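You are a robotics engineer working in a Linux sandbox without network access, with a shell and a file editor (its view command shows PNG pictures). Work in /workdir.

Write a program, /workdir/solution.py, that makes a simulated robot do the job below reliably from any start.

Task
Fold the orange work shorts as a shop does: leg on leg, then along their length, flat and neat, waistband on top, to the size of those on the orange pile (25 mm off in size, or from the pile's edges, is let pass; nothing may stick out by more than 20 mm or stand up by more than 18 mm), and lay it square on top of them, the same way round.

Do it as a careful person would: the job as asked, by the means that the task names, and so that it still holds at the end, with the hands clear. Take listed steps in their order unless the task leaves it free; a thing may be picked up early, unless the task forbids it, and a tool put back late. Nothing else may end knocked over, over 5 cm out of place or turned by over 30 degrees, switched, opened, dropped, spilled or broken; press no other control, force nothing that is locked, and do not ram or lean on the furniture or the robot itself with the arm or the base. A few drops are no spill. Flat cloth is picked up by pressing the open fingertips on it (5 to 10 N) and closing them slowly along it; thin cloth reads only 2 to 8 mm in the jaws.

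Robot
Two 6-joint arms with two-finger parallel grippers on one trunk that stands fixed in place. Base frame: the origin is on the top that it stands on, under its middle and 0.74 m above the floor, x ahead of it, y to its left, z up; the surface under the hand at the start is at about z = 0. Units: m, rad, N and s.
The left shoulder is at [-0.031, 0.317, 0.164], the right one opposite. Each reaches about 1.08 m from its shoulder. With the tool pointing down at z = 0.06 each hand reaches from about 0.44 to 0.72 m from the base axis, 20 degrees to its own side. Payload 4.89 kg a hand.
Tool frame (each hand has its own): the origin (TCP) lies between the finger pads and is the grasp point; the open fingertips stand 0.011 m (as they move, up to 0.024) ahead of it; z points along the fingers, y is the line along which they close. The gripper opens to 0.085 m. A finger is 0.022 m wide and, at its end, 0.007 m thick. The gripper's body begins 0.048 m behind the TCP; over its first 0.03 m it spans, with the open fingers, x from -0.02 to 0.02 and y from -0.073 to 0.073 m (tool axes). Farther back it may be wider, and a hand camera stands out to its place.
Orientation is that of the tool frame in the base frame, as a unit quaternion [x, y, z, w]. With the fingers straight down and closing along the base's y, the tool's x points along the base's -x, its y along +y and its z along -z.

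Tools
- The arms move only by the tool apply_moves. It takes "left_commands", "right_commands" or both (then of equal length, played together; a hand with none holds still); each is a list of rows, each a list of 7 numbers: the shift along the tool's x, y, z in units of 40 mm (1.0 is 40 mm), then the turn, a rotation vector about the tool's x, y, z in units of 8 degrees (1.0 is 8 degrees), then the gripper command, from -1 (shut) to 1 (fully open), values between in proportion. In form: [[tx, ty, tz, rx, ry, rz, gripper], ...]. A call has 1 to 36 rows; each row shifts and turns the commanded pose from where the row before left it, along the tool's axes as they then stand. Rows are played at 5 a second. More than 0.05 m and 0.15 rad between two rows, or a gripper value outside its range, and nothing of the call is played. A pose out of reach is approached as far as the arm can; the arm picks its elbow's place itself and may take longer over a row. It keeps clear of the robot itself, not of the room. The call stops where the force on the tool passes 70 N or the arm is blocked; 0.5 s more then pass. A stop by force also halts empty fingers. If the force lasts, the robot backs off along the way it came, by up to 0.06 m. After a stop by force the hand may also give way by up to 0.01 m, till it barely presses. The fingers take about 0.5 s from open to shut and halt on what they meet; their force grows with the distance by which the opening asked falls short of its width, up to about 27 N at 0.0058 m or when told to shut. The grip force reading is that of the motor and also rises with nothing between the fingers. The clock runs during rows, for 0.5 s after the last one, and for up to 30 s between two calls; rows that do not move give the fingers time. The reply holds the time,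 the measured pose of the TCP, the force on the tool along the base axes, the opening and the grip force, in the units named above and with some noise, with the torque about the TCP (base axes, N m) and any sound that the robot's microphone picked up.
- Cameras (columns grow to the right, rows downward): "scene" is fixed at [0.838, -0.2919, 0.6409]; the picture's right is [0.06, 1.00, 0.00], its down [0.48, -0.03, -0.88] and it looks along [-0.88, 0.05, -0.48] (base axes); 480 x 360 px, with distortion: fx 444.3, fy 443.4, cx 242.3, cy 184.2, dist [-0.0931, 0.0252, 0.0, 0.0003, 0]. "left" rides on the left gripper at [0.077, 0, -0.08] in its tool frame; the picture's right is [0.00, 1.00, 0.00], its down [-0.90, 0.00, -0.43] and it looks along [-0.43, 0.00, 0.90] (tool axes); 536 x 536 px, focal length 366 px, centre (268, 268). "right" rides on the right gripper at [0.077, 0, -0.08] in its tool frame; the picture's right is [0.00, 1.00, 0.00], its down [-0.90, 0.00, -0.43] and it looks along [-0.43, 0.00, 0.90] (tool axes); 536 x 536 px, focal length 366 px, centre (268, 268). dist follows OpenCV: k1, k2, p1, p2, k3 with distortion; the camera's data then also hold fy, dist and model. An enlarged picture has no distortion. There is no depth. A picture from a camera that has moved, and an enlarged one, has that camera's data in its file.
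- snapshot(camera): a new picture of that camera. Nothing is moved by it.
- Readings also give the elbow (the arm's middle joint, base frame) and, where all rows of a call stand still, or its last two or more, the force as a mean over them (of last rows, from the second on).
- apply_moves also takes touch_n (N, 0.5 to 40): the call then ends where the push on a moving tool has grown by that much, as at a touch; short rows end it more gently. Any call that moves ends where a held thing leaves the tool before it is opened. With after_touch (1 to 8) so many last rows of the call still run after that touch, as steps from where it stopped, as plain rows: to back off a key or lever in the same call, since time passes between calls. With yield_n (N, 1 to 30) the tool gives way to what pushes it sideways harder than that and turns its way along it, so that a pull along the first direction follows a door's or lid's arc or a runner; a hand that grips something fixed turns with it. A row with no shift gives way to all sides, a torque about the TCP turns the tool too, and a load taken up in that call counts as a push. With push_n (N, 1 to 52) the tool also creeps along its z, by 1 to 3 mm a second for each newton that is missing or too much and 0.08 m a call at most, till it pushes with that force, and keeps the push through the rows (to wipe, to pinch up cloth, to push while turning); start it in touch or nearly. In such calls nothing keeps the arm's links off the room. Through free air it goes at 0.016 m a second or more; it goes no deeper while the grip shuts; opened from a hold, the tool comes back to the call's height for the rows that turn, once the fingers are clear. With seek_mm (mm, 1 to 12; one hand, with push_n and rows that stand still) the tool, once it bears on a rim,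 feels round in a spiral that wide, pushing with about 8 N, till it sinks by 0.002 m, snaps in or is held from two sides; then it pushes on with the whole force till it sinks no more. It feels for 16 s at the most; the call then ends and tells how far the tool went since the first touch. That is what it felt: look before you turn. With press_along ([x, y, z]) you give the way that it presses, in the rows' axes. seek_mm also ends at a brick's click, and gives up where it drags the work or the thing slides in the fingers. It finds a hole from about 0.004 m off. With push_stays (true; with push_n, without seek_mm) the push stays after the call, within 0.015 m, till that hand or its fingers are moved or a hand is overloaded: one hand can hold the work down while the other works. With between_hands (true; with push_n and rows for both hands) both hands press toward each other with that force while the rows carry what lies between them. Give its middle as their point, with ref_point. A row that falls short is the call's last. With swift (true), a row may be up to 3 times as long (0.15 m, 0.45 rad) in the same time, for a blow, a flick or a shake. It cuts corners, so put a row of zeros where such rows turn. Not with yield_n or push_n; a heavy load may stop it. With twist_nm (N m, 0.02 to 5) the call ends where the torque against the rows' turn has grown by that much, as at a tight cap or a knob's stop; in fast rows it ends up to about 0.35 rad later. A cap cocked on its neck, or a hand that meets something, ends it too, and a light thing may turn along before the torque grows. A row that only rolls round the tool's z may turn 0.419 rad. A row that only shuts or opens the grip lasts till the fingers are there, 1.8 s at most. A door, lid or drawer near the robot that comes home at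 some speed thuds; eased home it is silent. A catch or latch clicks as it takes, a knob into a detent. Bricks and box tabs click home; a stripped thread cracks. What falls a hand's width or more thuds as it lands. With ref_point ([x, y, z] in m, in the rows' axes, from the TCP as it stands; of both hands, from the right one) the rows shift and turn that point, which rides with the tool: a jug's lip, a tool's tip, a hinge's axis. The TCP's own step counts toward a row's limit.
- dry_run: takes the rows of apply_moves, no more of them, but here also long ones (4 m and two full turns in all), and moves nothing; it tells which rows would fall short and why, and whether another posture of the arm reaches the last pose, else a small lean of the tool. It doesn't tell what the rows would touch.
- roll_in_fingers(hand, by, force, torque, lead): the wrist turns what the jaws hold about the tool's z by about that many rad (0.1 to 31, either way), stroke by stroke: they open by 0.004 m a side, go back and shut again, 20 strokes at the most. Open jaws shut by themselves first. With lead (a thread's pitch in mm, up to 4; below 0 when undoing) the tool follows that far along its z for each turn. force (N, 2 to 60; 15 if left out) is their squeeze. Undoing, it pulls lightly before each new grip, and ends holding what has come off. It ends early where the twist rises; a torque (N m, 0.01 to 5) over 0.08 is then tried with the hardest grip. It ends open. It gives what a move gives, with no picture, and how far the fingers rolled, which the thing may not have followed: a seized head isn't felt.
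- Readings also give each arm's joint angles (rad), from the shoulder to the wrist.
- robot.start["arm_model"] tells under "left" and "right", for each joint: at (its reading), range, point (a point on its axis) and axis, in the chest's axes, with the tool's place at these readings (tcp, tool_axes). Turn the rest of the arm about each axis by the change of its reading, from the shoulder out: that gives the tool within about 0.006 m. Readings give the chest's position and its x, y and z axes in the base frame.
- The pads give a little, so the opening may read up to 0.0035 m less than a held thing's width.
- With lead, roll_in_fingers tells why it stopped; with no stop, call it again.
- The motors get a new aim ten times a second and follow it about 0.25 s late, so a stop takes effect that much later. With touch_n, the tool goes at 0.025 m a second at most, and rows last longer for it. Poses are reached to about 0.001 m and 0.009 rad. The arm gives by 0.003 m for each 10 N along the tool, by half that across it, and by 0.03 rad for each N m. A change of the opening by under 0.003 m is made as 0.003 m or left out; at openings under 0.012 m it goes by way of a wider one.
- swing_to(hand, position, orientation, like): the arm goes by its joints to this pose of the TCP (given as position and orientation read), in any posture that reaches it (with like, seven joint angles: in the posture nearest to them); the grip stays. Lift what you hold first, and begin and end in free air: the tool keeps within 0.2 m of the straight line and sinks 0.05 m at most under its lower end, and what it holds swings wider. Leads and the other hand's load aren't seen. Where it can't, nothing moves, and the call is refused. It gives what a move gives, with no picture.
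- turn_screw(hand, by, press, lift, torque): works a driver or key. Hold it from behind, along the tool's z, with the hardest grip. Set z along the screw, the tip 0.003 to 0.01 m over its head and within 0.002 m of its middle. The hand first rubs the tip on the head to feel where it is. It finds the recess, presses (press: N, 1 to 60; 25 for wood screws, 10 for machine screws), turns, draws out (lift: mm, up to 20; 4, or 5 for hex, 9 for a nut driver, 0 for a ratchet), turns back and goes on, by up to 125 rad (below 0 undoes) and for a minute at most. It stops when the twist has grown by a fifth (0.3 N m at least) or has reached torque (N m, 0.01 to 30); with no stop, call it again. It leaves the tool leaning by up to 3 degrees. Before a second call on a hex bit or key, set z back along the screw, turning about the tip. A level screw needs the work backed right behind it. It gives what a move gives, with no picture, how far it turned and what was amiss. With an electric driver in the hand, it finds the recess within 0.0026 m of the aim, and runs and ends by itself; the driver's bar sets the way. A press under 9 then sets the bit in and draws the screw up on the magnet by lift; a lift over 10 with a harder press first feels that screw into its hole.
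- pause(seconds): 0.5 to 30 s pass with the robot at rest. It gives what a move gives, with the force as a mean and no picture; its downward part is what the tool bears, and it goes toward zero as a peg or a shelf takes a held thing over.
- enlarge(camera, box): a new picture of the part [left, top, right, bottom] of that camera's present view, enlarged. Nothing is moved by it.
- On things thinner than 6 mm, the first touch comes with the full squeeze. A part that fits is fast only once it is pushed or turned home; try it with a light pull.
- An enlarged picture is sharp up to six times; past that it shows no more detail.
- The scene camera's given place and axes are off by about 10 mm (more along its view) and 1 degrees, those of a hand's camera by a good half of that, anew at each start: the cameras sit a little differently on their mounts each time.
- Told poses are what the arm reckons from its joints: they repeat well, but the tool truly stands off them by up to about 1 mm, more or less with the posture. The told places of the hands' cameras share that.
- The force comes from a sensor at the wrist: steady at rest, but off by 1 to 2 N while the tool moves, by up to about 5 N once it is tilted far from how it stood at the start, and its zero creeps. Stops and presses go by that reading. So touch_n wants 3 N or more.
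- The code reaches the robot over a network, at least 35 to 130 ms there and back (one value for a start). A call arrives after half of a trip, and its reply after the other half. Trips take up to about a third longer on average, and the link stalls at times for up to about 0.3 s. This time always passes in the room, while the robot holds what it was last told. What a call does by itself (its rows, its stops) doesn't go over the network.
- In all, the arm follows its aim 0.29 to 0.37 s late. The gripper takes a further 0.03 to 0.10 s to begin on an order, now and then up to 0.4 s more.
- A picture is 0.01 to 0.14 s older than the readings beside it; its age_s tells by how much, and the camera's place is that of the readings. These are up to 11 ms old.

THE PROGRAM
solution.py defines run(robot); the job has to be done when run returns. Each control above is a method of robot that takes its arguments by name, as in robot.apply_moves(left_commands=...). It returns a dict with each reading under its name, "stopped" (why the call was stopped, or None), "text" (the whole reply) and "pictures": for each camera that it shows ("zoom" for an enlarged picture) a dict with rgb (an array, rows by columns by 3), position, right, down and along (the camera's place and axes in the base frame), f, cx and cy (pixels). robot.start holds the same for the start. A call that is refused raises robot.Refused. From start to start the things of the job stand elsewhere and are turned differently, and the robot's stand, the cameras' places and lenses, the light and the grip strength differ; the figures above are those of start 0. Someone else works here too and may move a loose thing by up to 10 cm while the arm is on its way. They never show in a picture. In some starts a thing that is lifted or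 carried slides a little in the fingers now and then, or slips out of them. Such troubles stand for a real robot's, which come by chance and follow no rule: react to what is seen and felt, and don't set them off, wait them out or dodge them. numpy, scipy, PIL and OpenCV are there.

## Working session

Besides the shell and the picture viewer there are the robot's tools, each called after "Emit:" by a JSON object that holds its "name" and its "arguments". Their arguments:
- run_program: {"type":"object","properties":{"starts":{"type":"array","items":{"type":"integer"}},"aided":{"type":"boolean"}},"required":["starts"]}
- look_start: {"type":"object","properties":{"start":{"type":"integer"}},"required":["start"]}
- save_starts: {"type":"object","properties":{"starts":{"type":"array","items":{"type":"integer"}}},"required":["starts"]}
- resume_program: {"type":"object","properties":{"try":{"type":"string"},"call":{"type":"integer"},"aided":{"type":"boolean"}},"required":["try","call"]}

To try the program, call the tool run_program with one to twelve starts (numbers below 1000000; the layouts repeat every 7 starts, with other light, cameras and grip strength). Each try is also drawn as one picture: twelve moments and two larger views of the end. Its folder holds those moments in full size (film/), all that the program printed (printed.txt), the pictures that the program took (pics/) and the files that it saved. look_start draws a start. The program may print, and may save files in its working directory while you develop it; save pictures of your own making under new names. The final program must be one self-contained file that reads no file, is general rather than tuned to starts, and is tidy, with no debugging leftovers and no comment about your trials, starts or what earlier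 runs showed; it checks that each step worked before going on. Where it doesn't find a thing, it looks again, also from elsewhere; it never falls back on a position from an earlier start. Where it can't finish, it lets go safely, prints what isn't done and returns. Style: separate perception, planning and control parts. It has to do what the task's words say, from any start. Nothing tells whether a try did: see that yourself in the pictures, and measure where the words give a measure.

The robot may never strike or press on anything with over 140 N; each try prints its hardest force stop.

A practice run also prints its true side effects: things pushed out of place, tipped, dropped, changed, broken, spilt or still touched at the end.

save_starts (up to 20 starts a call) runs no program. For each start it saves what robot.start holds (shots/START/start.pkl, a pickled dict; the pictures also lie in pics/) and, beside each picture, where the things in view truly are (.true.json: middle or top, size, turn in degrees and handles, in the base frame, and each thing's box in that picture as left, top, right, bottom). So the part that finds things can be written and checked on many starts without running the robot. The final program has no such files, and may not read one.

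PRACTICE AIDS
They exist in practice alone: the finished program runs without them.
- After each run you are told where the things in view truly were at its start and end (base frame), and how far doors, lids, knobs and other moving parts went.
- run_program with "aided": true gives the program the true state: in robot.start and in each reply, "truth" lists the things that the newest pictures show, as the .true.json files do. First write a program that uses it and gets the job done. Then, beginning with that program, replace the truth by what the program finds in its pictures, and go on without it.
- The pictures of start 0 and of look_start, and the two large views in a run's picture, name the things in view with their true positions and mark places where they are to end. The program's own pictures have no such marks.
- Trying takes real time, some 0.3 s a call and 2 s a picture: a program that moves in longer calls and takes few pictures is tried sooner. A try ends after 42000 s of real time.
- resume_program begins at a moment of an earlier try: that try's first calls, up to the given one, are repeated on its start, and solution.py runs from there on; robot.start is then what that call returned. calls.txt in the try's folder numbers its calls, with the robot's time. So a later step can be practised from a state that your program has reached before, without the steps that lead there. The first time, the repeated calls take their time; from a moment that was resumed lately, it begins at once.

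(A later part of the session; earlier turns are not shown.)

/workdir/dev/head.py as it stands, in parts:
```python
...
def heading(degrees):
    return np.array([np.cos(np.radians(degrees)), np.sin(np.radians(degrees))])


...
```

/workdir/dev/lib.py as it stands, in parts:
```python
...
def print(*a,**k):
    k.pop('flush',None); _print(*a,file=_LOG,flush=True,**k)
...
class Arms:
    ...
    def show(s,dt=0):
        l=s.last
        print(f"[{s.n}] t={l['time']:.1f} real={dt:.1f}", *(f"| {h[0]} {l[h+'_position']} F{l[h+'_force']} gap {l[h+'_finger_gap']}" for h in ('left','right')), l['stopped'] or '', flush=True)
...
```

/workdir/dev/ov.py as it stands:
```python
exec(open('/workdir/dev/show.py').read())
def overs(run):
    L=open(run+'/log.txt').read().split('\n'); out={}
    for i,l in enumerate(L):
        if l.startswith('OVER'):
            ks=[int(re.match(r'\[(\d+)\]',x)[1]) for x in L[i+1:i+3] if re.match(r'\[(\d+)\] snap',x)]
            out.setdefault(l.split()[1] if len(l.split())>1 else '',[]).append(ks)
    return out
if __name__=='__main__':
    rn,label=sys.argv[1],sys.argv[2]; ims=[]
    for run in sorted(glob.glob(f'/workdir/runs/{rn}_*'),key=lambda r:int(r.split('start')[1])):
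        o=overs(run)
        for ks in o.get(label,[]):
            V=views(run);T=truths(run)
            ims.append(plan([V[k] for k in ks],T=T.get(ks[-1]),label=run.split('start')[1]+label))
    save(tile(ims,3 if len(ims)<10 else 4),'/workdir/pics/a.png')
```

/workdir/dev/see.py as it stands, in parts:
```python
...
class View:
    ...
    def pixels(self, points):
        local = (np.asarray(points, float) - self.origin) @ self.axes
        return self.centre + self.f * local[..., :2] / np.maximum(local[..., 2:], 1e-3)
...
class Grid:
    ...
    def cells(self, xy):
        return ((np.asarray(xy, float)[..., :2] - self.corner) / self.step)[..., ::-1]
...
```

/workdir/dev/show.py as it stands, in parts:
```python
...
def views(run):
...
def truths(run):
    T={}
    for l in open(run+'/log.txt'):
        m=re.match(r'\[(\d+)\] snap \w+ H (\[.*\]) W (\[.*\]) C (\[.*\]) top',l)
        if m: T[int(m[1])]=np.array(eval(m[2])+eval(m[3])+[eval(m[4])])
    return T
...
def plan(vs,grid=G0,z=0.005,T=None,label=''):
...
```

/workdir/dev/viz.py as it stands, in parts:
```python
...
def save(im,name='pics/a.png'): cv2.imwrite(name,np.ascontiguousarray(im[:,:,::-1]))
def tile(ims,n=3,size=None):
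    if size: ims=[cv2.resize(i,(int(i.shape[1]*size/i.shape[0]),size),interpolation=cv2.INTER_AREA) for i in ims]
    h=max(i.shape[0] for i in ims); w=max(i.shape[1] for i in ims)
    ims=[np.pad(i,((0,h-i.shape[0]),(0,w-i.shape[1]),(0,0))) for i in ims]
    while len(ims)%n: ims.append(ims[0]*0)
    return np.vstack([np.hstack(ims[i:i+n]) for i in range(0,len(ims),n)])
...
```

View /workdir/pics/a.png

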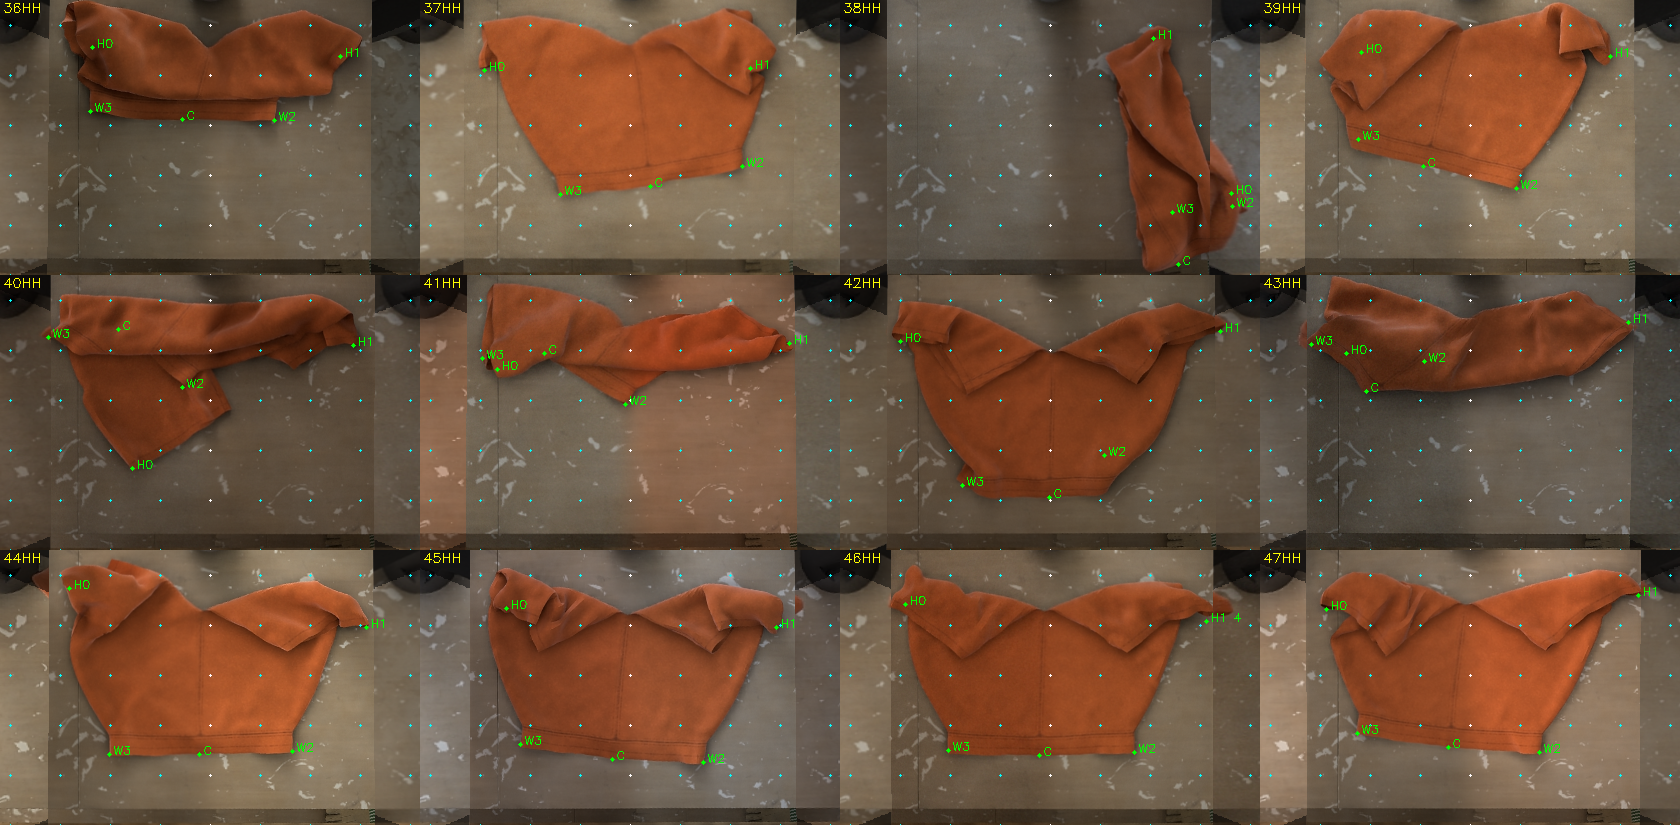

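```bash
cd /workdir; python3 dev/ov.py 011 half; cp pics/a.png pics/b.png;  python3 dev/ov.py 011 WW; cat runs/011_start46/log.txt | cut -c1-260
```

```text
[1] t=1.2 (2 rows 1.2s, real 4) | l [ 0.474 -0.023  0.42 ] F[0.0, 0.4, 0.0] g85.1 | r [ 0.478 -0.551  0.42 ] F[0.7, -0.9, 0.5] g85.1  
[2] t=3.4 (7 rows 2.2s, real 8) | l [0.35  0.2   0.301] F[0.1, 0.3, 0.3] g85.1 | r [ 0.25  -0.619  0.48 ] F[1.7, 0.2, 0.6] g85.1  
[3] snap left H [[0.02, -0.175, 0.001], [0.109, -0.068, 0.002]] W [[0.053, -0.143, 0.029], [0.187, -0.122, 0.002]] C [0.156, -0.108, 0.002] top 0.094
[4] snap right H [[0.02, -0.175, 0.001], [0.109, -0.068, 0.002]] W [[0.053, -0.143, 0.029], [0.187, -0.122, 0.002]] C [0.156, -0.108, 0.002] top 0.094
[5] t=6.0 (7 rows 2.6s, real 9) | l [0.33  0.221 0.25 ] F[0.1, 0.0, 0.0] g85.1 | r [ 0.36  -0.299  0.271] F[1.1, -0.4, 1.0] g85.1  
[6] snap left H [[0.02, -0.175, 0.001], [0.109, -0.068, 0.002]] W [[0.053, -0.143, 0.029], [0.187, -0.122, 0.002]] C [0.156, -0.108, 0.002] top 0.094
[7] snap right H [[0.02, -0.175, 0.001], [0.109, -0.068, 0.002]] W [[0.053, -0.143, 0.029], [0.187, -0.122, 0.002]] C [0.156, -0.108, 0.002] top 0.094
[8] t=8.5 (7 rows 2.5s, real 8) | l [0.329 0.219 0.5  ] F[-0.1, 0.3, 0.1] g85.1 | r [ 0.33  -0.221  0.5  ] F[0.1, 0.2, 0.0] g85.1  
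[9] snap left H [[0.02, -0.175, 0.001], [0.109, -0.068, 0.002]] W [[0.053, -0.143, 0.029], [0.187, -0.122, 0.002]] C [0.156, -0.108, 0.002] top 0.094
[10] snap right H [[0.02, -0.175, 0.001], [0.109, -0.068, 0.002]] W [[0.053, -0.143, 0.029], [0.187, -0.122, 0.002]] C [0.156, -0.108, 0.002] top 0.094
calib 205
[11] t=13.6 (15 rows 5.1s, real 113) | l [0.329 0.219 0.5  ] F[-0.2, 0.1, 0.0] g85.1 | r [ 0.162 -0.129  0.028] F[-0.5, -0.2, 3.8] g9.9  
[12] t=18.4 (19 rows 4.8s, real 196) | l [0.359 0.    0.36 ] F[-0.3, 0.5, 0.1] g85.1 | r [ 0.408 -0.56   0.218] F[0.3, 1.1, -1.4] g7.7  
[13] snap left H [[0.413, -0.356, 0.001], [0.424, -0.174, 0.015]] W [[0.467, -0.473, 0.056], [0.425, -0.553, 0.185]] C [0.432, -0.536, 0.211] top 0.233
TIP [ 0.421 -0.181] -92 H1 0.017
[14] t=22.9 (14 rows 4.5s, real 233) | l [ 0.422 -0.207  0.027] F[-0.1, -0.4, 7.3] g3.2 | r [ 0.408 -0.56   0.219] F[-0.2, 1.0, -1.2] g7.7  
[15] t=29.3 (23 rows 6.4s, real 257) | l [0.382 0.7   0.262] F[-0.1, -0.3, -0.4] g3.2 | r [0.36 0.   0.36] F[1.0, -1.1, 0.0] g85.1  
[16] snap right H [[0.457, 0.156, 0.002], [0.396, 0.729, 0.242]] W [[0.251, 0.454, 0.001], [0.367, 0.141, 0.023]] C [0.312, 0.314, 0.015] top 0.258
TIP [0.448 0.139] 106 H0 0.019
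[17] t=33.8 (14 rows 4.5s, real 133) | l [0.382 0.7   0.262] F[0.0, -0.3, -0.2] g3.2 | r [0.441 0.164 0.028] F[1.1, 0.7, 10.0] g6.7  
[18] t=37.4 (9 rows 3.6s, real 112) | l [0.492 0.27  0.54 ] F[0.2, -0.2, -1.1] g3.2 | r [ 0.492 -0.268  0.538] F[0.6, -0.2, -0.8] g6.1  
[19] t=39.9 (2 rows 2.5s, real 70) | l [0.493 0.311 0.539] F[0.1, -1.7, -1.1] g3.2 | r [ 0.492 -0.308  0.537] F[0.2, 1.8, -0.9] g6.1  
SPAN 0.619
SCENE HH
[20] snap scene H [[0.492, -0.318, 0.512], [0.507, 0.341, 0.519]] W [[0.465, 0.131, 0.12], [0.46, -0.162, 0.125]] C [0.453, -0.017, 0.134] top 0.535
[21] t=44.9 (15 rows 5.0s, real 128) | l [0.169 0.201 0.261] F[0.4, 0.1, 0.2] g85.1 | r [ 0.171 -0.2    0.259] F[0.8, -0.1, -0.3] g85.1  
[22] t=46.7 (5 rows 1.8s, real 8) | l [0.35  0.151 0.46 ] F[0.4, 0.5, 0.1] g85.1 | r [ 0.35  -0.151  0.46 ] F[0.1, -1.2, 0.3] g85.1  
OVER HH
[23] snap left H [[0.158, -0.29, 0.003], [0.192, 0.313, 0.036]] W [[0.453, 0.168, 0.007], [0.451, -0.203, 0.012]] C [0.46, -0.022, 0.005] top 0.058
[24] snap right H [[0.158, -0.29, 0.003], [0.192, 0.313, 0.036]] W [[0.453, 0.168, 0.007], [0.451, -0.203, 0.012]] C [0.46, -0.022, 0.005] top 0.058
WAIST [ 0.453  0.168  0.451 -0.203] 0.37100539079641415 variant 1 1
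[37] t=53.2 (14 rows 6.5s, real 87) | l [0.438 0.146 0.028] F[0.6, -0.6, 5.3] g4.5 | r [ 0.435 -0.18   0.026] F[-1.3, -0.7, 8.3] g3.5  
[38] t=55.8 (8 rows 2.6s, real 67) | l [0.301 0.159 0.556] F[0.0, 0.2, -1.1] g4.5 | r [ 0.298 -0.159  0.555] F[1.7, 0.6, -0.9] g3.5  
[39] t=57.5 (2 rows 1.7s, real 32) | l [0.301 0.171 0.559] F[0.0, -1.8, -0.9] g4.5 | r [ 0.3   -0.171  0.559] F[1.6, 2.0, -1.0] g3.5 stopped in row 2 (left hand): the force on the tool changed by as much 
SPAN 0.342
[40] t=60.1 (9 rows 2.6s, real 45) | l [0.301 0.171 0.559] F[0.2, -1.9, -0.9] g4.5 | r [ 0.3   -0.171  0.559] F[0.8, 2.1, -0.9] g3.5  
SCENE WW
[41] snap scene H [[0.297, -0.241, 0.099], [0.288, 0.227, 0.08]] W [[0.304, 0.191, 0.539], [0.309, -0.191, 0.546]] C [0.314, -0.004, 0.552] top 0.561
[42] t=65.0 (20 rows 4.9s, real 90) | l [0.489 0.167 0.089] F[0.4, 0.0, -0.1] g44.8 | r [ 0.487 -0.168  0.089] F[0.8, -0.2, 0.0] g45.1  
[43] t=67.1 (6 rows 2.1s, real 20) | l [0.351 0.15  0.461] F[-0.2, 0.2, -0.1] g85.1 | r [ 0.351 -0.151  0.461] F[1.1, -0.3, 1.2] g85.1  
OVER WW
[44] snap left H [[0.099, -0.264, 0.022], [0.072, 0.279, 0.018]] W [[0.409, 0.177, 0.034], [0.421, -0.179, 0.029]] C [0.404, -0.005, 0.016] top 0.034
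[45] snap right H [[0.099, -0.264, 0.022], [0.072, 0.279, 0.018]] W [[0.409, 0.177, 0.034], [0.421, -0.179, 0.029]] C [0.404, -0.005, 0.016] top 0.034
WAIST [ 0.409  0.177  0.421 -0.179] 0.35620218977429097
[58] t=70.9 (4 rows 3.8s, real 4) | l [0.351 0.15  0.461] F[0.0, 0.3, 0.1] g85.1 | r [ 0.359 -0.419  0.349] F[0.0, -0.2, 0.5] g85.1  
[59] t=75.4 (15 rows 4.5s, real 52) | l [0.387 0.162 0.027] F[-0.3, 1.9, 8.8] g6.4 | r [ 0.36  -0.42   0.349] F[0.2, 0.2, 0.1] g85.1  
[60] t=79.4 (16 rows 4.0s, real 89) | l [ 0.398 -0.183  0.097] F[0.5, -0.4, 0.5] g40.0 | r [ 0.36  -0.42   0.349] F[0.4, -0.4, 0.3] g85.1  
[61] t=81.7 (7 rows 2.3s, real 11) | l [0.348 0.1   0.46 ] F[0.1, 0.1, 0.5] g85.1 | r [ 0.351 -0.2    0.46 ] F[0.4, -0.9, 1.2] g85.1  
OVER half
[62] snap left H [[0.104, -0.262, 0.021], [0.354, 0.127, 0.017]] W [[0.422, -0.212, 0.008], [0.421, -0.171, 0.012]] C [0.397, -0.042, 0.014] top 0.061
[63] snap right H [[0.104, -0.262, 0.021], [0.354, 0.127, 0.017]] W [[0.422, -0.212, 0.008], [0.421, -0.171, 0.012]] C [0.397, -0.042, 0.014] top 0.061
MATCH W [ 0.001 -0.041 -0.004] len 0.15149422431234794
too close 0.10949422431234794
```

View /workdir/pics/b.png

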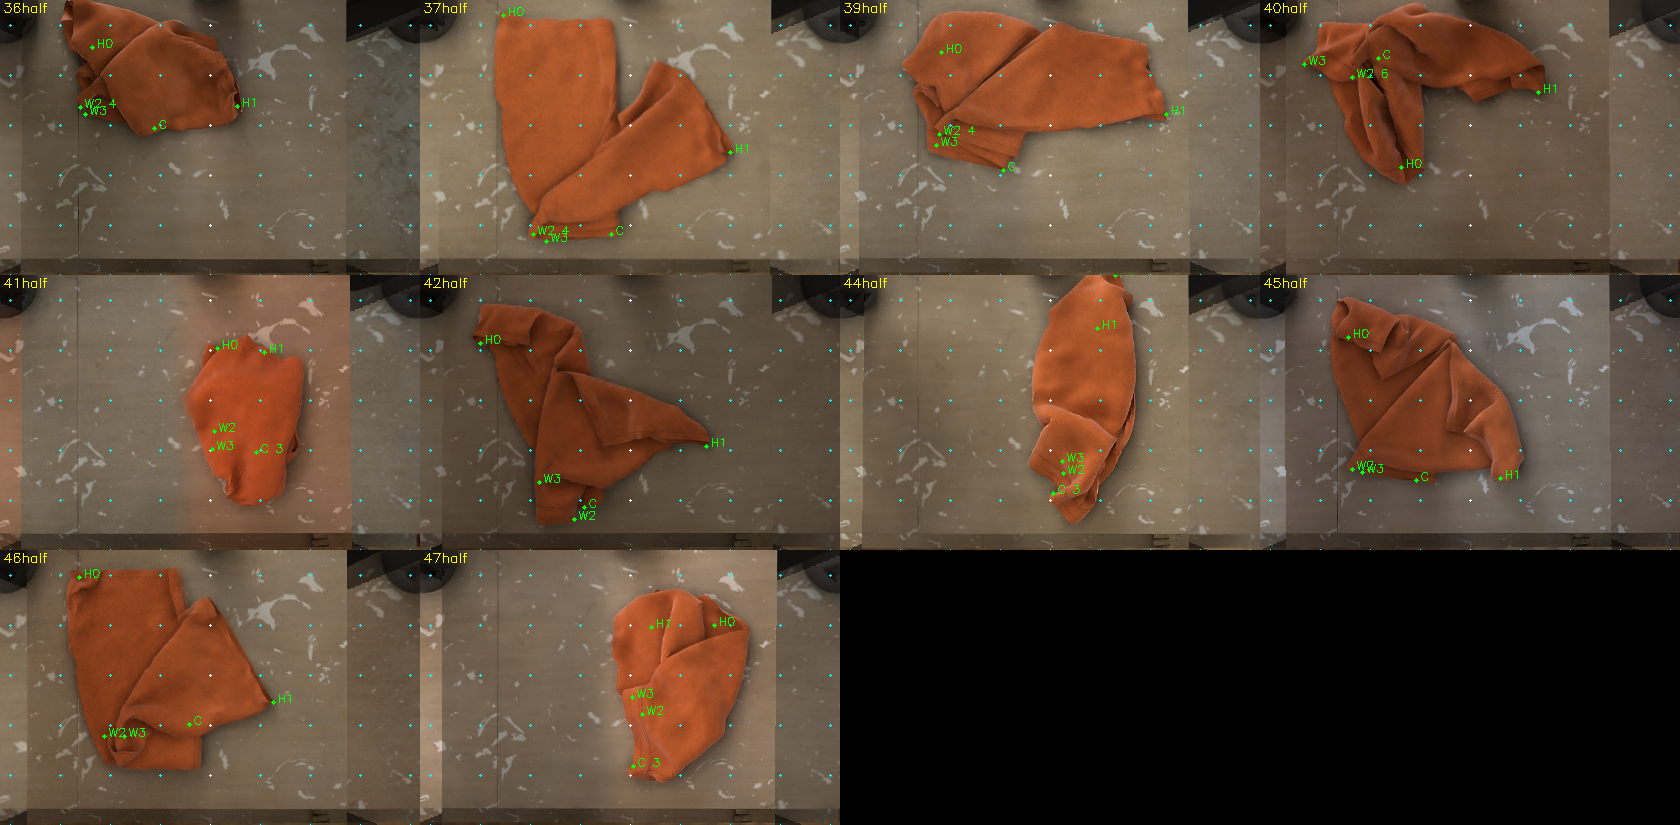

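View /workdir/pics/a.png

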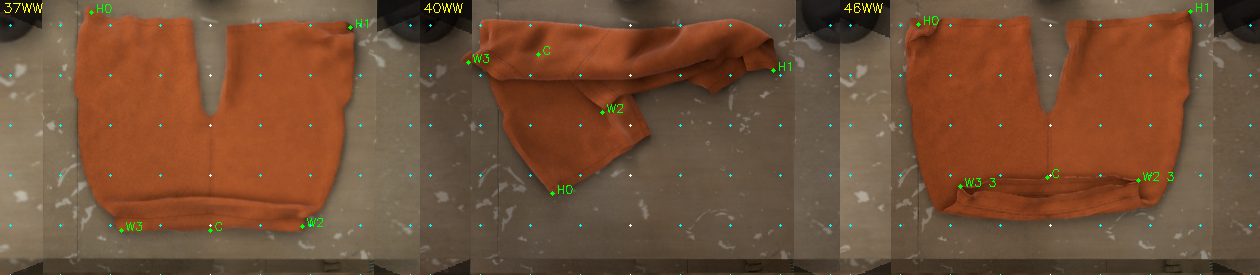

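```bash
cd /workdir; cat dev/kin.py; cat runs/011_start37/calls.txt | sed -n 25,50p; sed -n '/WAIST/,$p' runs/011_start37/log.txt | cut -c1-220 | head -14; ls runs/011_start37
```

```text
class Chain:
    """Forward and inverse kinematics of one arm, from the robot's own arm model."""
    def __init__(s, start, hand):
        m=start['arm_model'][hand]; use=[0,1,3,4,5,6]
        C=np.array(start['chest axes'],float).T; o=np.array(start['chest position'],float)
        s.q0=np.array(m['at'])[use]; s.lim=np.array(m['range'])[use]
        s.pt=np.array(m['point'])[use]@C.T+o; s.ax=np.array(m['axis'])[use]@C.T
        s.ax/=np.linalg.norm(s.ax,axis=1)[:,None]
        s.tcp=C@m['tcp']+o; s.R0=Rot.from_matrix(C@np.array(m['tool_axes']).T).as_matrix()
        s.K=[np.array([[0,-a[2],a[1]],[a[2],0,-a[0]],[-a[1],a[0],0]]) for a in s.ax]
    def fk(s,q):
        R=np.eye(3); t=np.zeros(3); P=[];A=[]
        for i in range(6):
            P.append(R@s.pt[i]+t); A.append(R@s.ax[i]); d=q[i]-s.q0[i]; K=s.K[i]
            r=np.eye(3)+np.sin(d)*K+(1-np.cos(d))*K@K
            t=t+R@(s.pt[i]-r@s.pt[i]); R=R@r
        return R@s.tcp+t, R@s.R0, np.array(P), np.array(A)
    def ik(s,p,R,q,n=30):
        q=np.array(q,float)
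        for _ in range(n):
            x,Q,P,A=s.fk(q); e=np.r_[p-x,0.3*cv2.Rodrigues(R@Q.T)[0].ravel()]
            if np.linalg.norm(e)<3e-4: break
            J=np.vstack([np.cross(A,x-P).T,0.3*A.T])
            d=J.T@np.linalg.solve(J@J.T+1e-4*np.eye(6),e)
            q=np.clip(q+d*min(1,0.3/np.abs(d).max()),s.lim[:,0],s.lim[:,1])
        return q,np.linalg.norm(e)
    def balls(s,q):
        x,R,P,A=s.fk(q); out=[]
        def cap(a,b,r,n): out.extend(np.r_[a+(b-a)*t,r] for t in np.linspace(0,1,n))
        side=(P[1]-P[0])/np.linalg.norm(P[1]-P[0])
        cap(P[0]-[0,0,0.09],P[0],0.075,2); cap(P[0],P[1],0.075,3)
        cap(P[1],P[2],0.058,7); cap(P[2]+0.02*side,P[2]-0.131*side,0.065,3); cap(P[2]-0.131*side,P[3],0.048,8)
        cap(P[3]-0.01*side,P[4],0.055,3); cap(P[4],P[5],0.055,3); cap(P[5]-0.01*R[:,2],x-0.13*R[:,2],0.052,3)
        for l in ([0,0,-0.1,0.04],[0.077,0,-0.09,0.03],[0,0.05,-0.05,0.025],[0,-0.05,-0.05,0.025]):
            out.append(np.r_[x+R@l[:3],l[3]])
        return np.array(out)
def joints(reading,h): return np.array(reading[h+'_joint angles'])[[0,1,3,4,5,6]]
def room_gap(B):
    B=B[5:]
    dx=np.maximum(0.58-B[:,0],B[:,0]-0.66).clip(0); dz=(B[:,2]-0.28).clip(0)
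    return dict(wall=(np.hypot(dx,dz)-B[:,3]).min(), table=(B[:,2]-B[:,3]).min(), pole=(np.hypot(B[:,0]+0.01,B[:,1])-0.03-B[:,3]).min())
def pair_gap(B,C): return (np.linalg.norm(B[:,None,:3]-C[None,:,:3],axis=2)-B[:,None,3]-C[None,:,3]).min()
def self_gap(B): return pair_gap(B[:12],B[29:])
25 41.5 s enlarge
26 41.6 s enlarge
27 41.7 s enlarge
28 41.8 s enlarge
29 41.9 s enlarge
30 42.0 s enlarge
31 42.1 s enlarge
32 42.2 s enlarge
33 42.3 s enlarge
34 42.4 s enlarge
35 42.5 s enlarge
36 42.6 s enlarge
37 46.7 s apply_moves
38 49.0 s apply_moves
39 50.6 s apply_moves
40 53.1 s apply_moves
41 53.2 s snapshot
42 57.9 s apply_moves
43 59.8 s apply_moves
44 59.9 s snapshot
45 60.0 s snapshot
46 60.1 s enlarge
47 60.2 s enlarge
48 60.2 s enlarge
49 60.4 s enlarge
50 60.4 s enlarge
WAIST [ 0.382  0.223  0.438 -0.139] 0.36630588310863915 variant 1 0
[37] t=46.7 (14 rows 5.5s, real 86) | l [0.371 0.2   0.028] F[0.4, 0.2, 4.1] g4.0 | r [ 0.418 -0.12   0.027] F[1.8, 0.7, 5.8] g4.0  
[38] t=49.0 (8 rows 2.3s, real 66) | l [0.3   0.156 0.554] F[-0.1, -0.5, -1.5] g4.0 | r [ 0.3   -0.156  0.556] F[0.3, 0.4, -1.1] g4.0  
[39] t=50.6 (2 rows 1.6s, real 35) | l [0.3   0.169 0.558] F[-0.1, -3.2, -1.2] g4.0 | r [ 0.299 -0.169  0.558] F[0.2, 2.7, -0.9] g4.0 stopped in row 2 (right hand): the force on the tool changed by as muc 
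SPAN 0.338
[40] t=53.1 (9 rows 2.5s, real 51) | l [0.299 0.169 0.559] F[-0.1, -2.8, -1.5] g4.0 | r [ 0.3   -0.169  0.559] F[0.0, 3.4, -0.7] g4.0  
SCENE WW
[41] snap scene H [[0.304, -0.243, 0.08], [0.357, 0.264, 0.1]] W [[0.304, 0.189, 0.541], [0.306, -0.182, 0.549]] C [0.313, 0.0, 0.549] top 0.558
[42] t=57.9 (20 rows 4.8s, real 91) | l [0.49  0.166 0.089] F[0.1, 0.0, -0.2] g45.1 | r [ 0.489 -0.166  0.089] F[-0.1, 0.1, 0.3] g45.1  
[43] t=59.8 (6 rows 1.9s, real 9) | l [0.35  0.149 0.46 ] F[-0.1, -0.1, -0.3] g85.1 | r [ 0.35 -0.15  0.46] F[0.1, 0.0, 0.0] g85.1  
OVER WW
[44] snap left H [[0.074, -0.238, 0.002], [0.104, 0.28, 0.013]] W [[0.503, 0.185, 0.002], [0.511, -0.178, 0.009]] C [0.511, 0.0, 0.002] top 0.033
[45] snap right H [[0.074, -0.238, 0.002], [0.104, 0.28, 0.013]] W [[0.503, 0.185, 0.002], [0.511, -0.178, 0.009]] C [0.511, 0.0, 0.002] top 0.033
WAIST [ 0.503  0.185  0.511 -0.178] 0.3630881435684729
calls.txt
errors.pkl
film
film.png
log.txt
pics
printed.txt
solution.py
```

View /workdir/runs/011_start37/film.png

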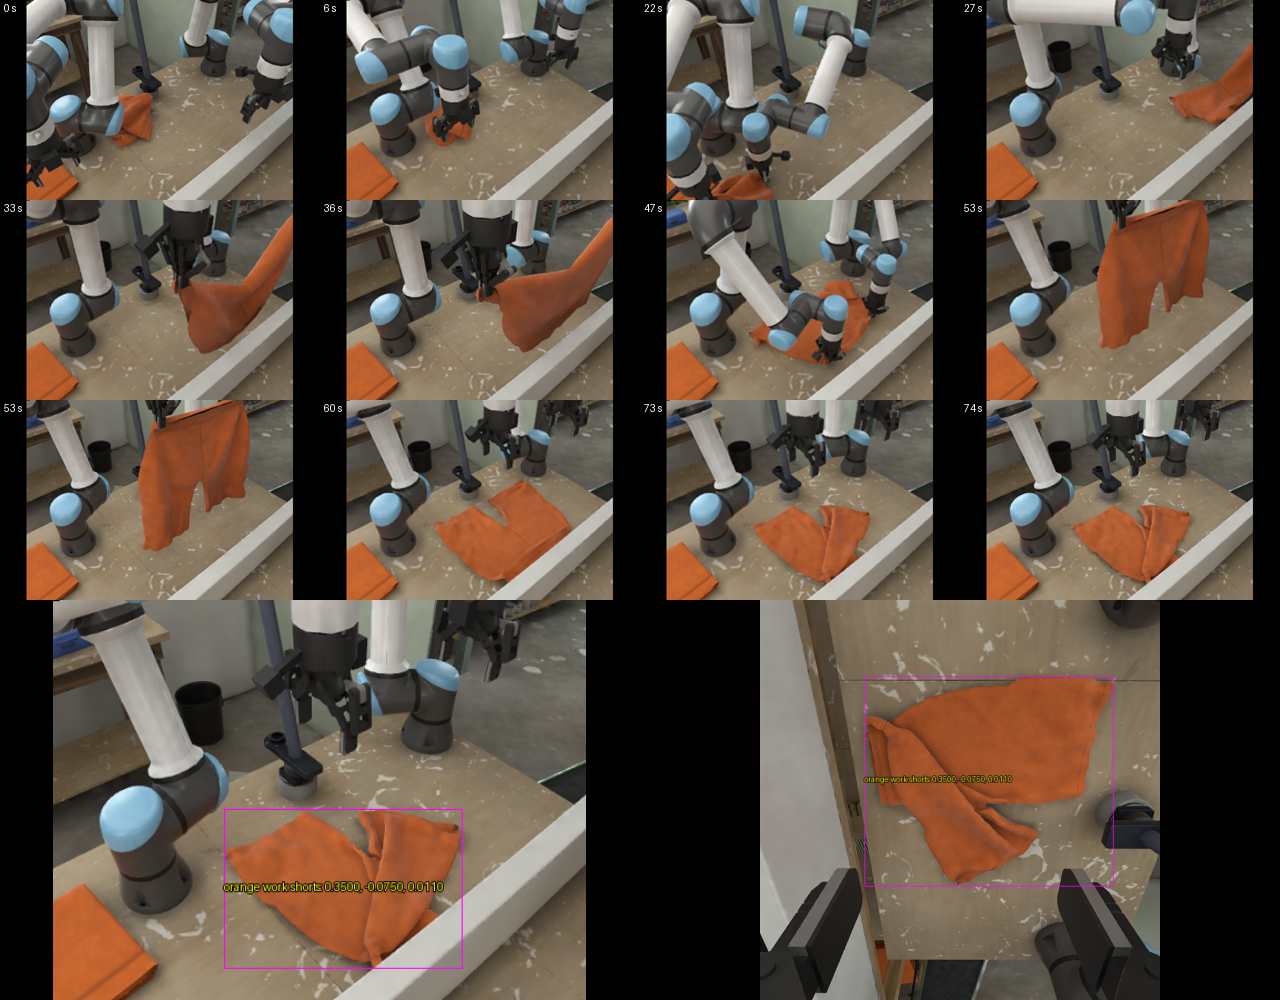

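```bash
cd /workdir; cat > /tmp/s.py <<'E'
exec(open('/workdir/dev/show.py').read())
V=views('runs/011_start37'); ims=[]
for k in (4,7,9,10,23,24):
    v=V[k]; im=v.rgb.copy()
    for z in (0,0.05,0.1,0.15):
        for x in (0,0.05,0.1):
            p=v.pixels([x,0,z]); cv2.circle(im,tuple(p.astype(int)),1,(0,255,0) if x==0 else (255,255,0) if x==0.05 else (255,0,0),-1)
    c=v.pixels([0.02,0,0.07]).astype(int); print(k,v.origin,c)
    im=np.pad(im,((300,300),(300,300),(0,0)))
    if (c>-200).all() and (c<736).all(): ims.append(cv2.resize(im[c[1]+200:c[1]+400,c[0]+200:c[0]+400],None,fx=2.5,fy=2.5,interpolation=cv2.INTER_CUBIC))
save(tile(ims,3))
E
python3 /tmp/s.py
```

```text
4 [ 0.24794311 -0.53595251  0.55860344] [-130 -962]
7 [ 0.27494388 -0.30042716  0.34892759] [1049 -642]
9 [0.32434573 0.29585497 0.57849145] [ 76 303]
10 [ 0.33144993 -0.30525384  0.57943514] [458 303]
23 [0.34553084 0.22686881 0.53791544] [ 39 274]
24 [ 0.35072221 -0.23465423  0.53771318] [498 273]
```

View /workdir/pics/a.png

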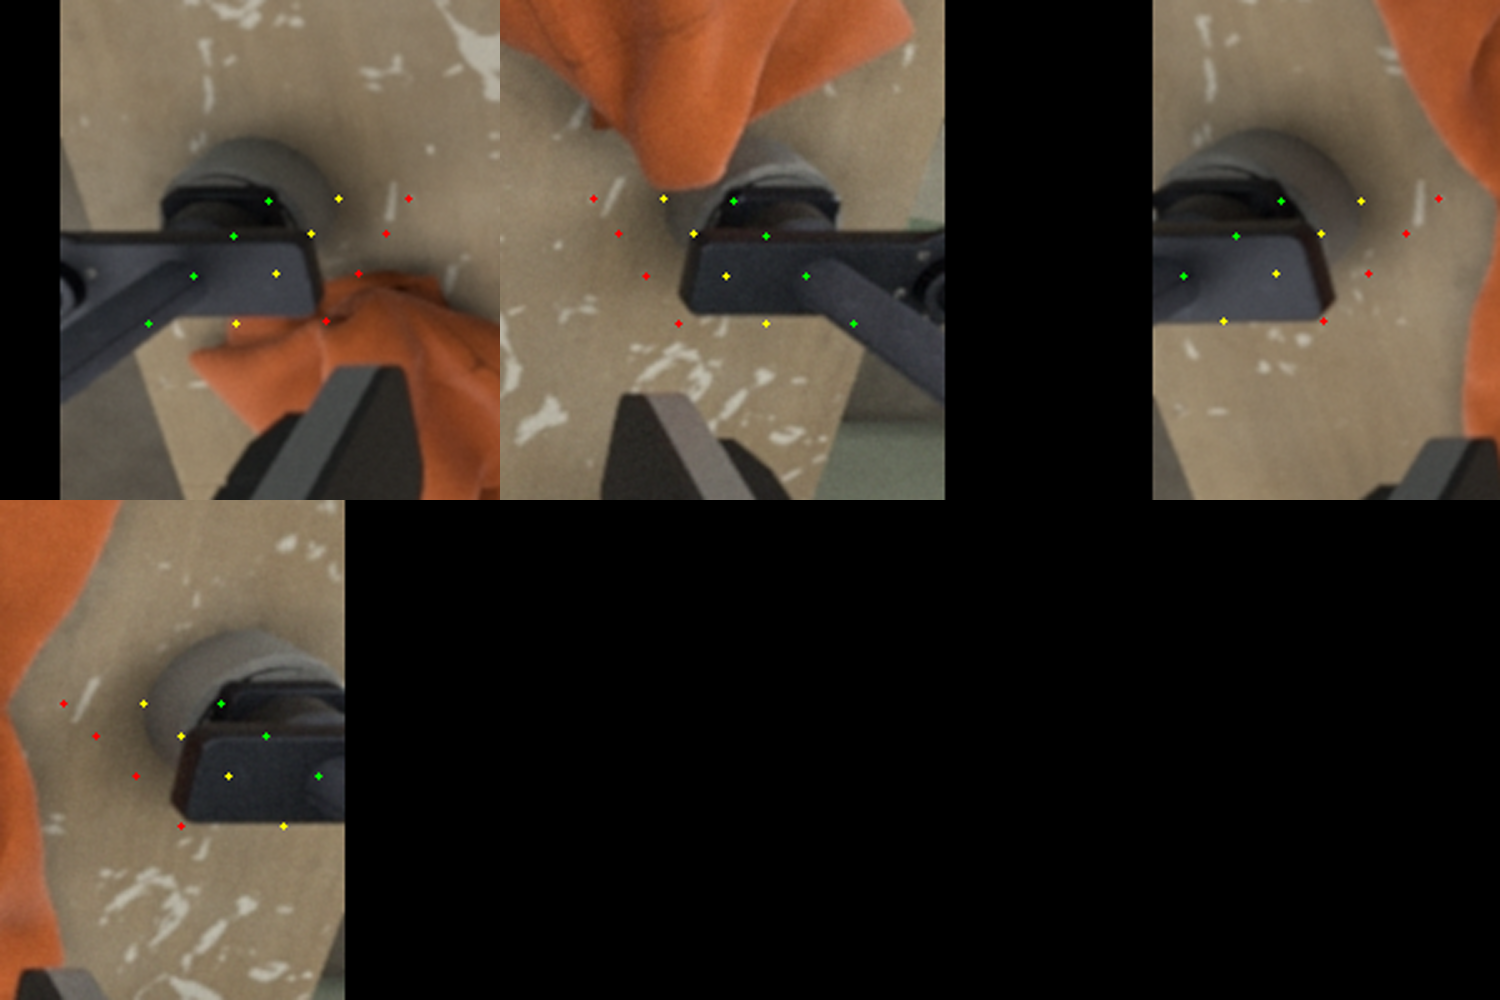

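```bash
cd /workdir; cat > /tmp/s.py <<'E'
exec(open('/workdir/dev/show.py').read())
ims=[]
for s,ks in ((37,range(44,58)),(46,range(44,58))):
    V=views(f'runs/011_start{s}'); T=truths(f'runs/011_start{s}')
    ims.append(plan([V[k] for k in ks if k in V],Grid(0.02,0.58,-0.33,0.33,0.001),T=T[44]))
V=views('runs/011_start37'); ims.append(plan([V[4]],Grid(-0.14,0.42,-0.95,-0.42,0.001),z=0.032))
save(tile(ims,3))
E
python3 /tmp/s.py
```

```text
(no output)
```

View /workdir/pics/a.png

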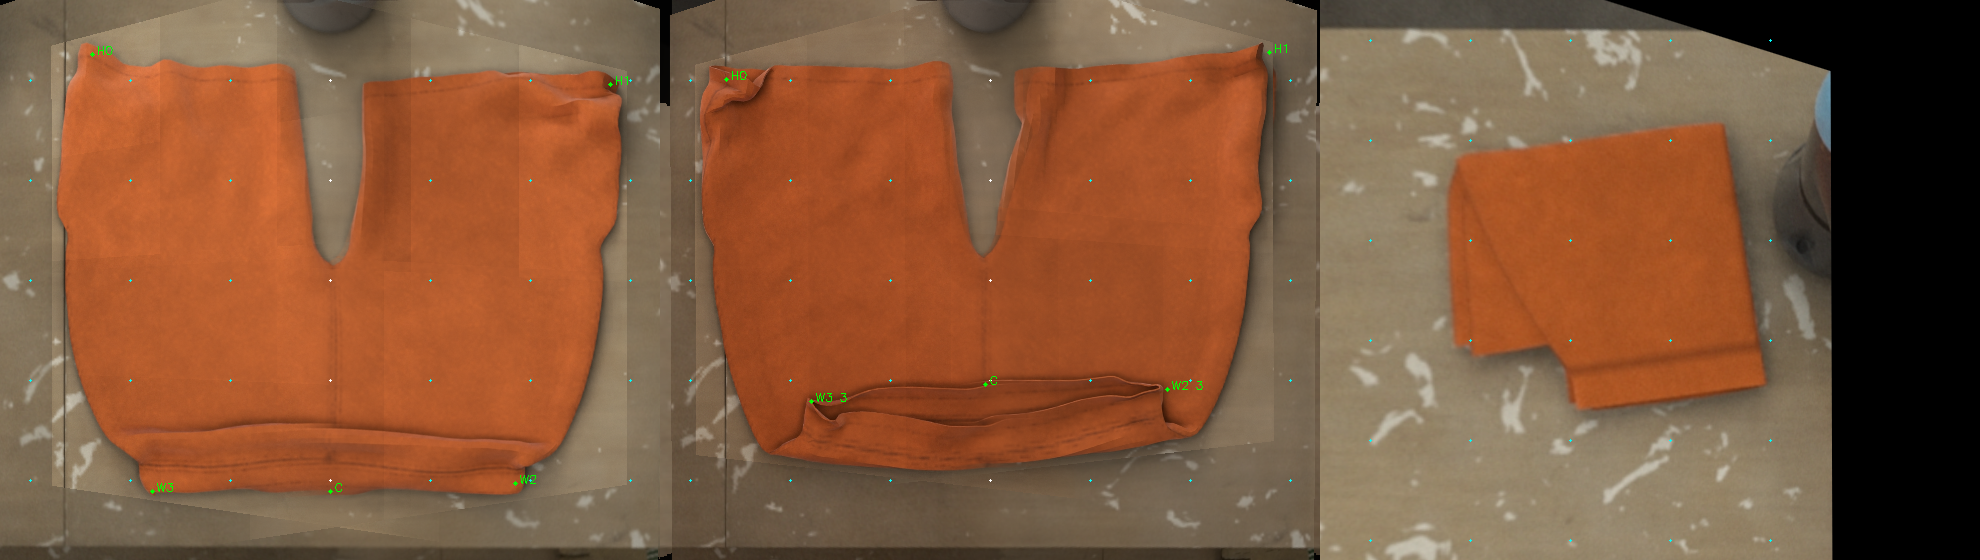

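```bash
cd /workdir; cat > /tmp/s.py <<'E'
exec(open('/workdir/dev/show.py').read())
ims=[]
for s in (37,42,46):
    V=views(f'runs/011_start{s}'); v=V[4]
    P={37:(0.135,-0.678,-81),42:(0.207,-0.688,-84),46:(0.206,-0.673,-77)}[s]
    g=Grid(P[0]-0.2,P[0]+0.2,P[1]-0.22,P[1]+0.22,0.0007)
    im=plan([v],g,z=0.032); im=np.clip((im.astype(float)-40)*1.5,0,255).astype(np.uint8)
    a=heading(P[2]);b=heading(P[2]+90)
    box=np.array([np.array(P[:2])+i*a*0.1585+j*b*0.139 for i,j in((1,1),(1,-1),(-1,-1),(-1,1))])
    cv2.polylines(im,[g.cells(box).round().astype(np.int32)],True,(0,255,0),1); ims.append(im)
save(tile(ims,3))
E
python3 /tmp/s.py
```

```text
(no output)
```

View /workdir/pics/a.png

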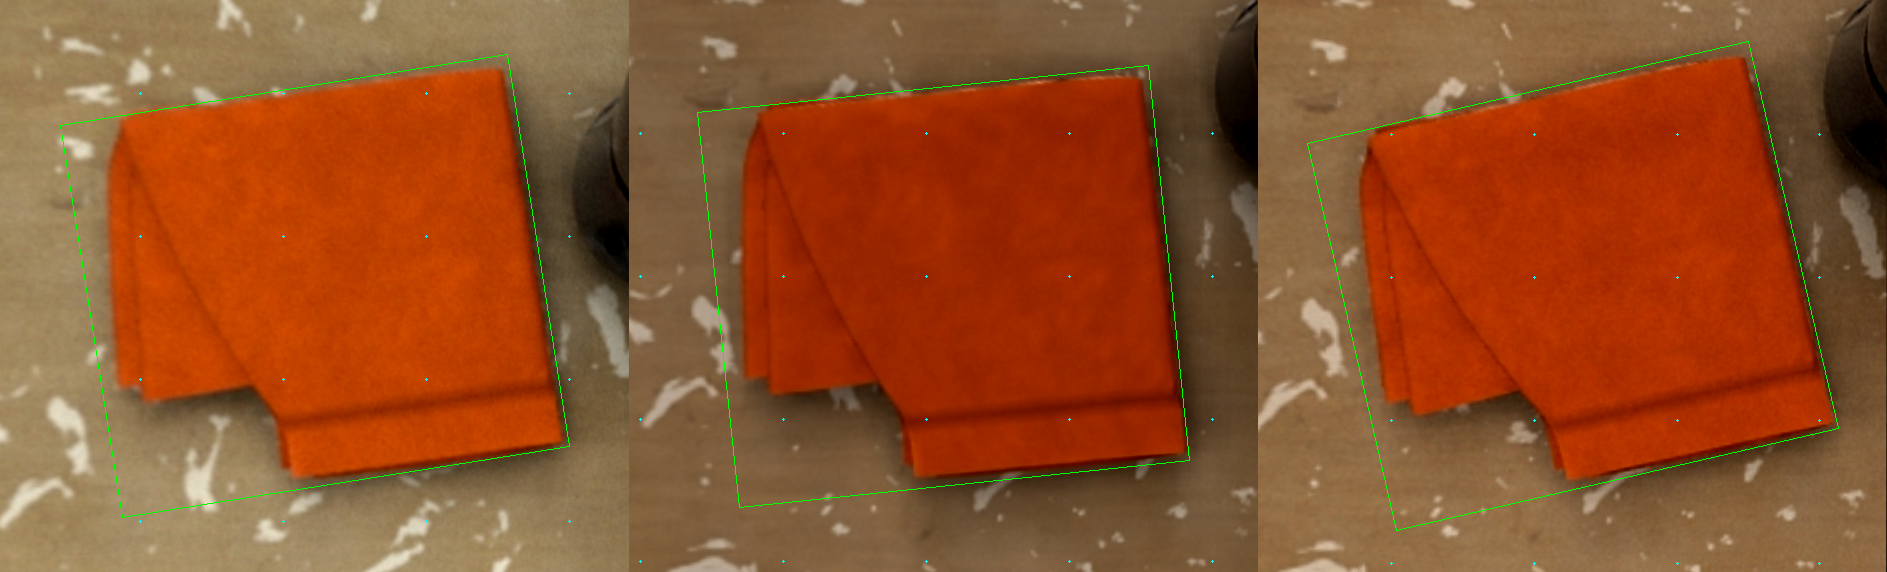

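```bash
cd /workdir; cat > /tmp/s.py <<'E'
exec(open('/workdir/dev/show.py').read())
ims=[]
for rn,ss in (('011',range(36,48)),):
  for s in ss:
    run=f'runs/{rn}_start{s}'; V=views(run); T=truths(run)
    ims.append(plan([V[16]],Grid(0.15,0.6,0.0,0.6,0.0015),T=T[16],label=str(s)))
save(tile(ims,4))
E
python3 /tmp/s.py; grep -E '^\[1[1-8]\]' runs/011_start38/log.txt | cut -c1-200
```

```text
[11] t=13.5 (16 rows 5.4s, real 148) | l [0.329 0.221 0.5  ] F[-0.4, 0.1, -0.3] g85.1 | r [ 0.099 -0.14   0.059] F[0.0, -0.3, 0.6] g4.5  
[12] t=17.8 (18 rows 4.3s, real 210) | l [ 0.361 -0.001  0.361] F[-0.2, 0.2, 0.1] g85.1 | r [ 0.409 -0.56   0.223] F[0.3, 0.4, -1.7] g4.5  
[13] snap left H [[0.376, -0.447, 0.002], [0.327, -0.4, 0.002]] W [[0.466, -0.491, 0.05], [0.421, -0.527, 0.03]] C [0.404, -0.512, 0.126] top 0.242
[14] t=21.7 (15 rows 3.9s, real 216) | l [ 0.336 -0.405  0.027] F[1.1, 0.5, 6.0] g5.6 | r [ 0.409 -0.56   0.222] F[0.0, 0.2, -1.2] g4.5  
[15] t=23.7 (25 rows 2.0s, real 119) | l [ 0.333 -0.397  0.027] F[0.3, -1.6, 3.3] g5.6 | r [ 0.427 -0.442  0.169] F[0.1, -0.5, 0.4] g84.8  right hand out of reach, approached as far as the arm can: ro
[16] snap right H [[0.374, -0.447, 0.001], [0.331, -0.392, 0.008]] W [[0.477, -0.471, 0.006], [0.427, -0.52, 0.008]] C [0.442, -0.427, 0.013] top 0.095
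[17] t=24.8 (11 rows 1.1s, real 52) | l [ 0.333 -0.397  0.027] F[0.6, -1.2, 3.3] g5.6 | r [ 0.427 -0.441  0.166] F[-0.2, -0.2, 0.0] g78.1  right hand out of reach, approached as far as the arm can: ro
[18] t=28.9 (17 rows 4.1s, real 135) | l [0.494 0.266 0.542] F[-0.2, 0.1, -2.0] g5.6 | r [ 0.49  -0.271  0.541] F[0.3, 0.0, -0.1] g0.0  
```

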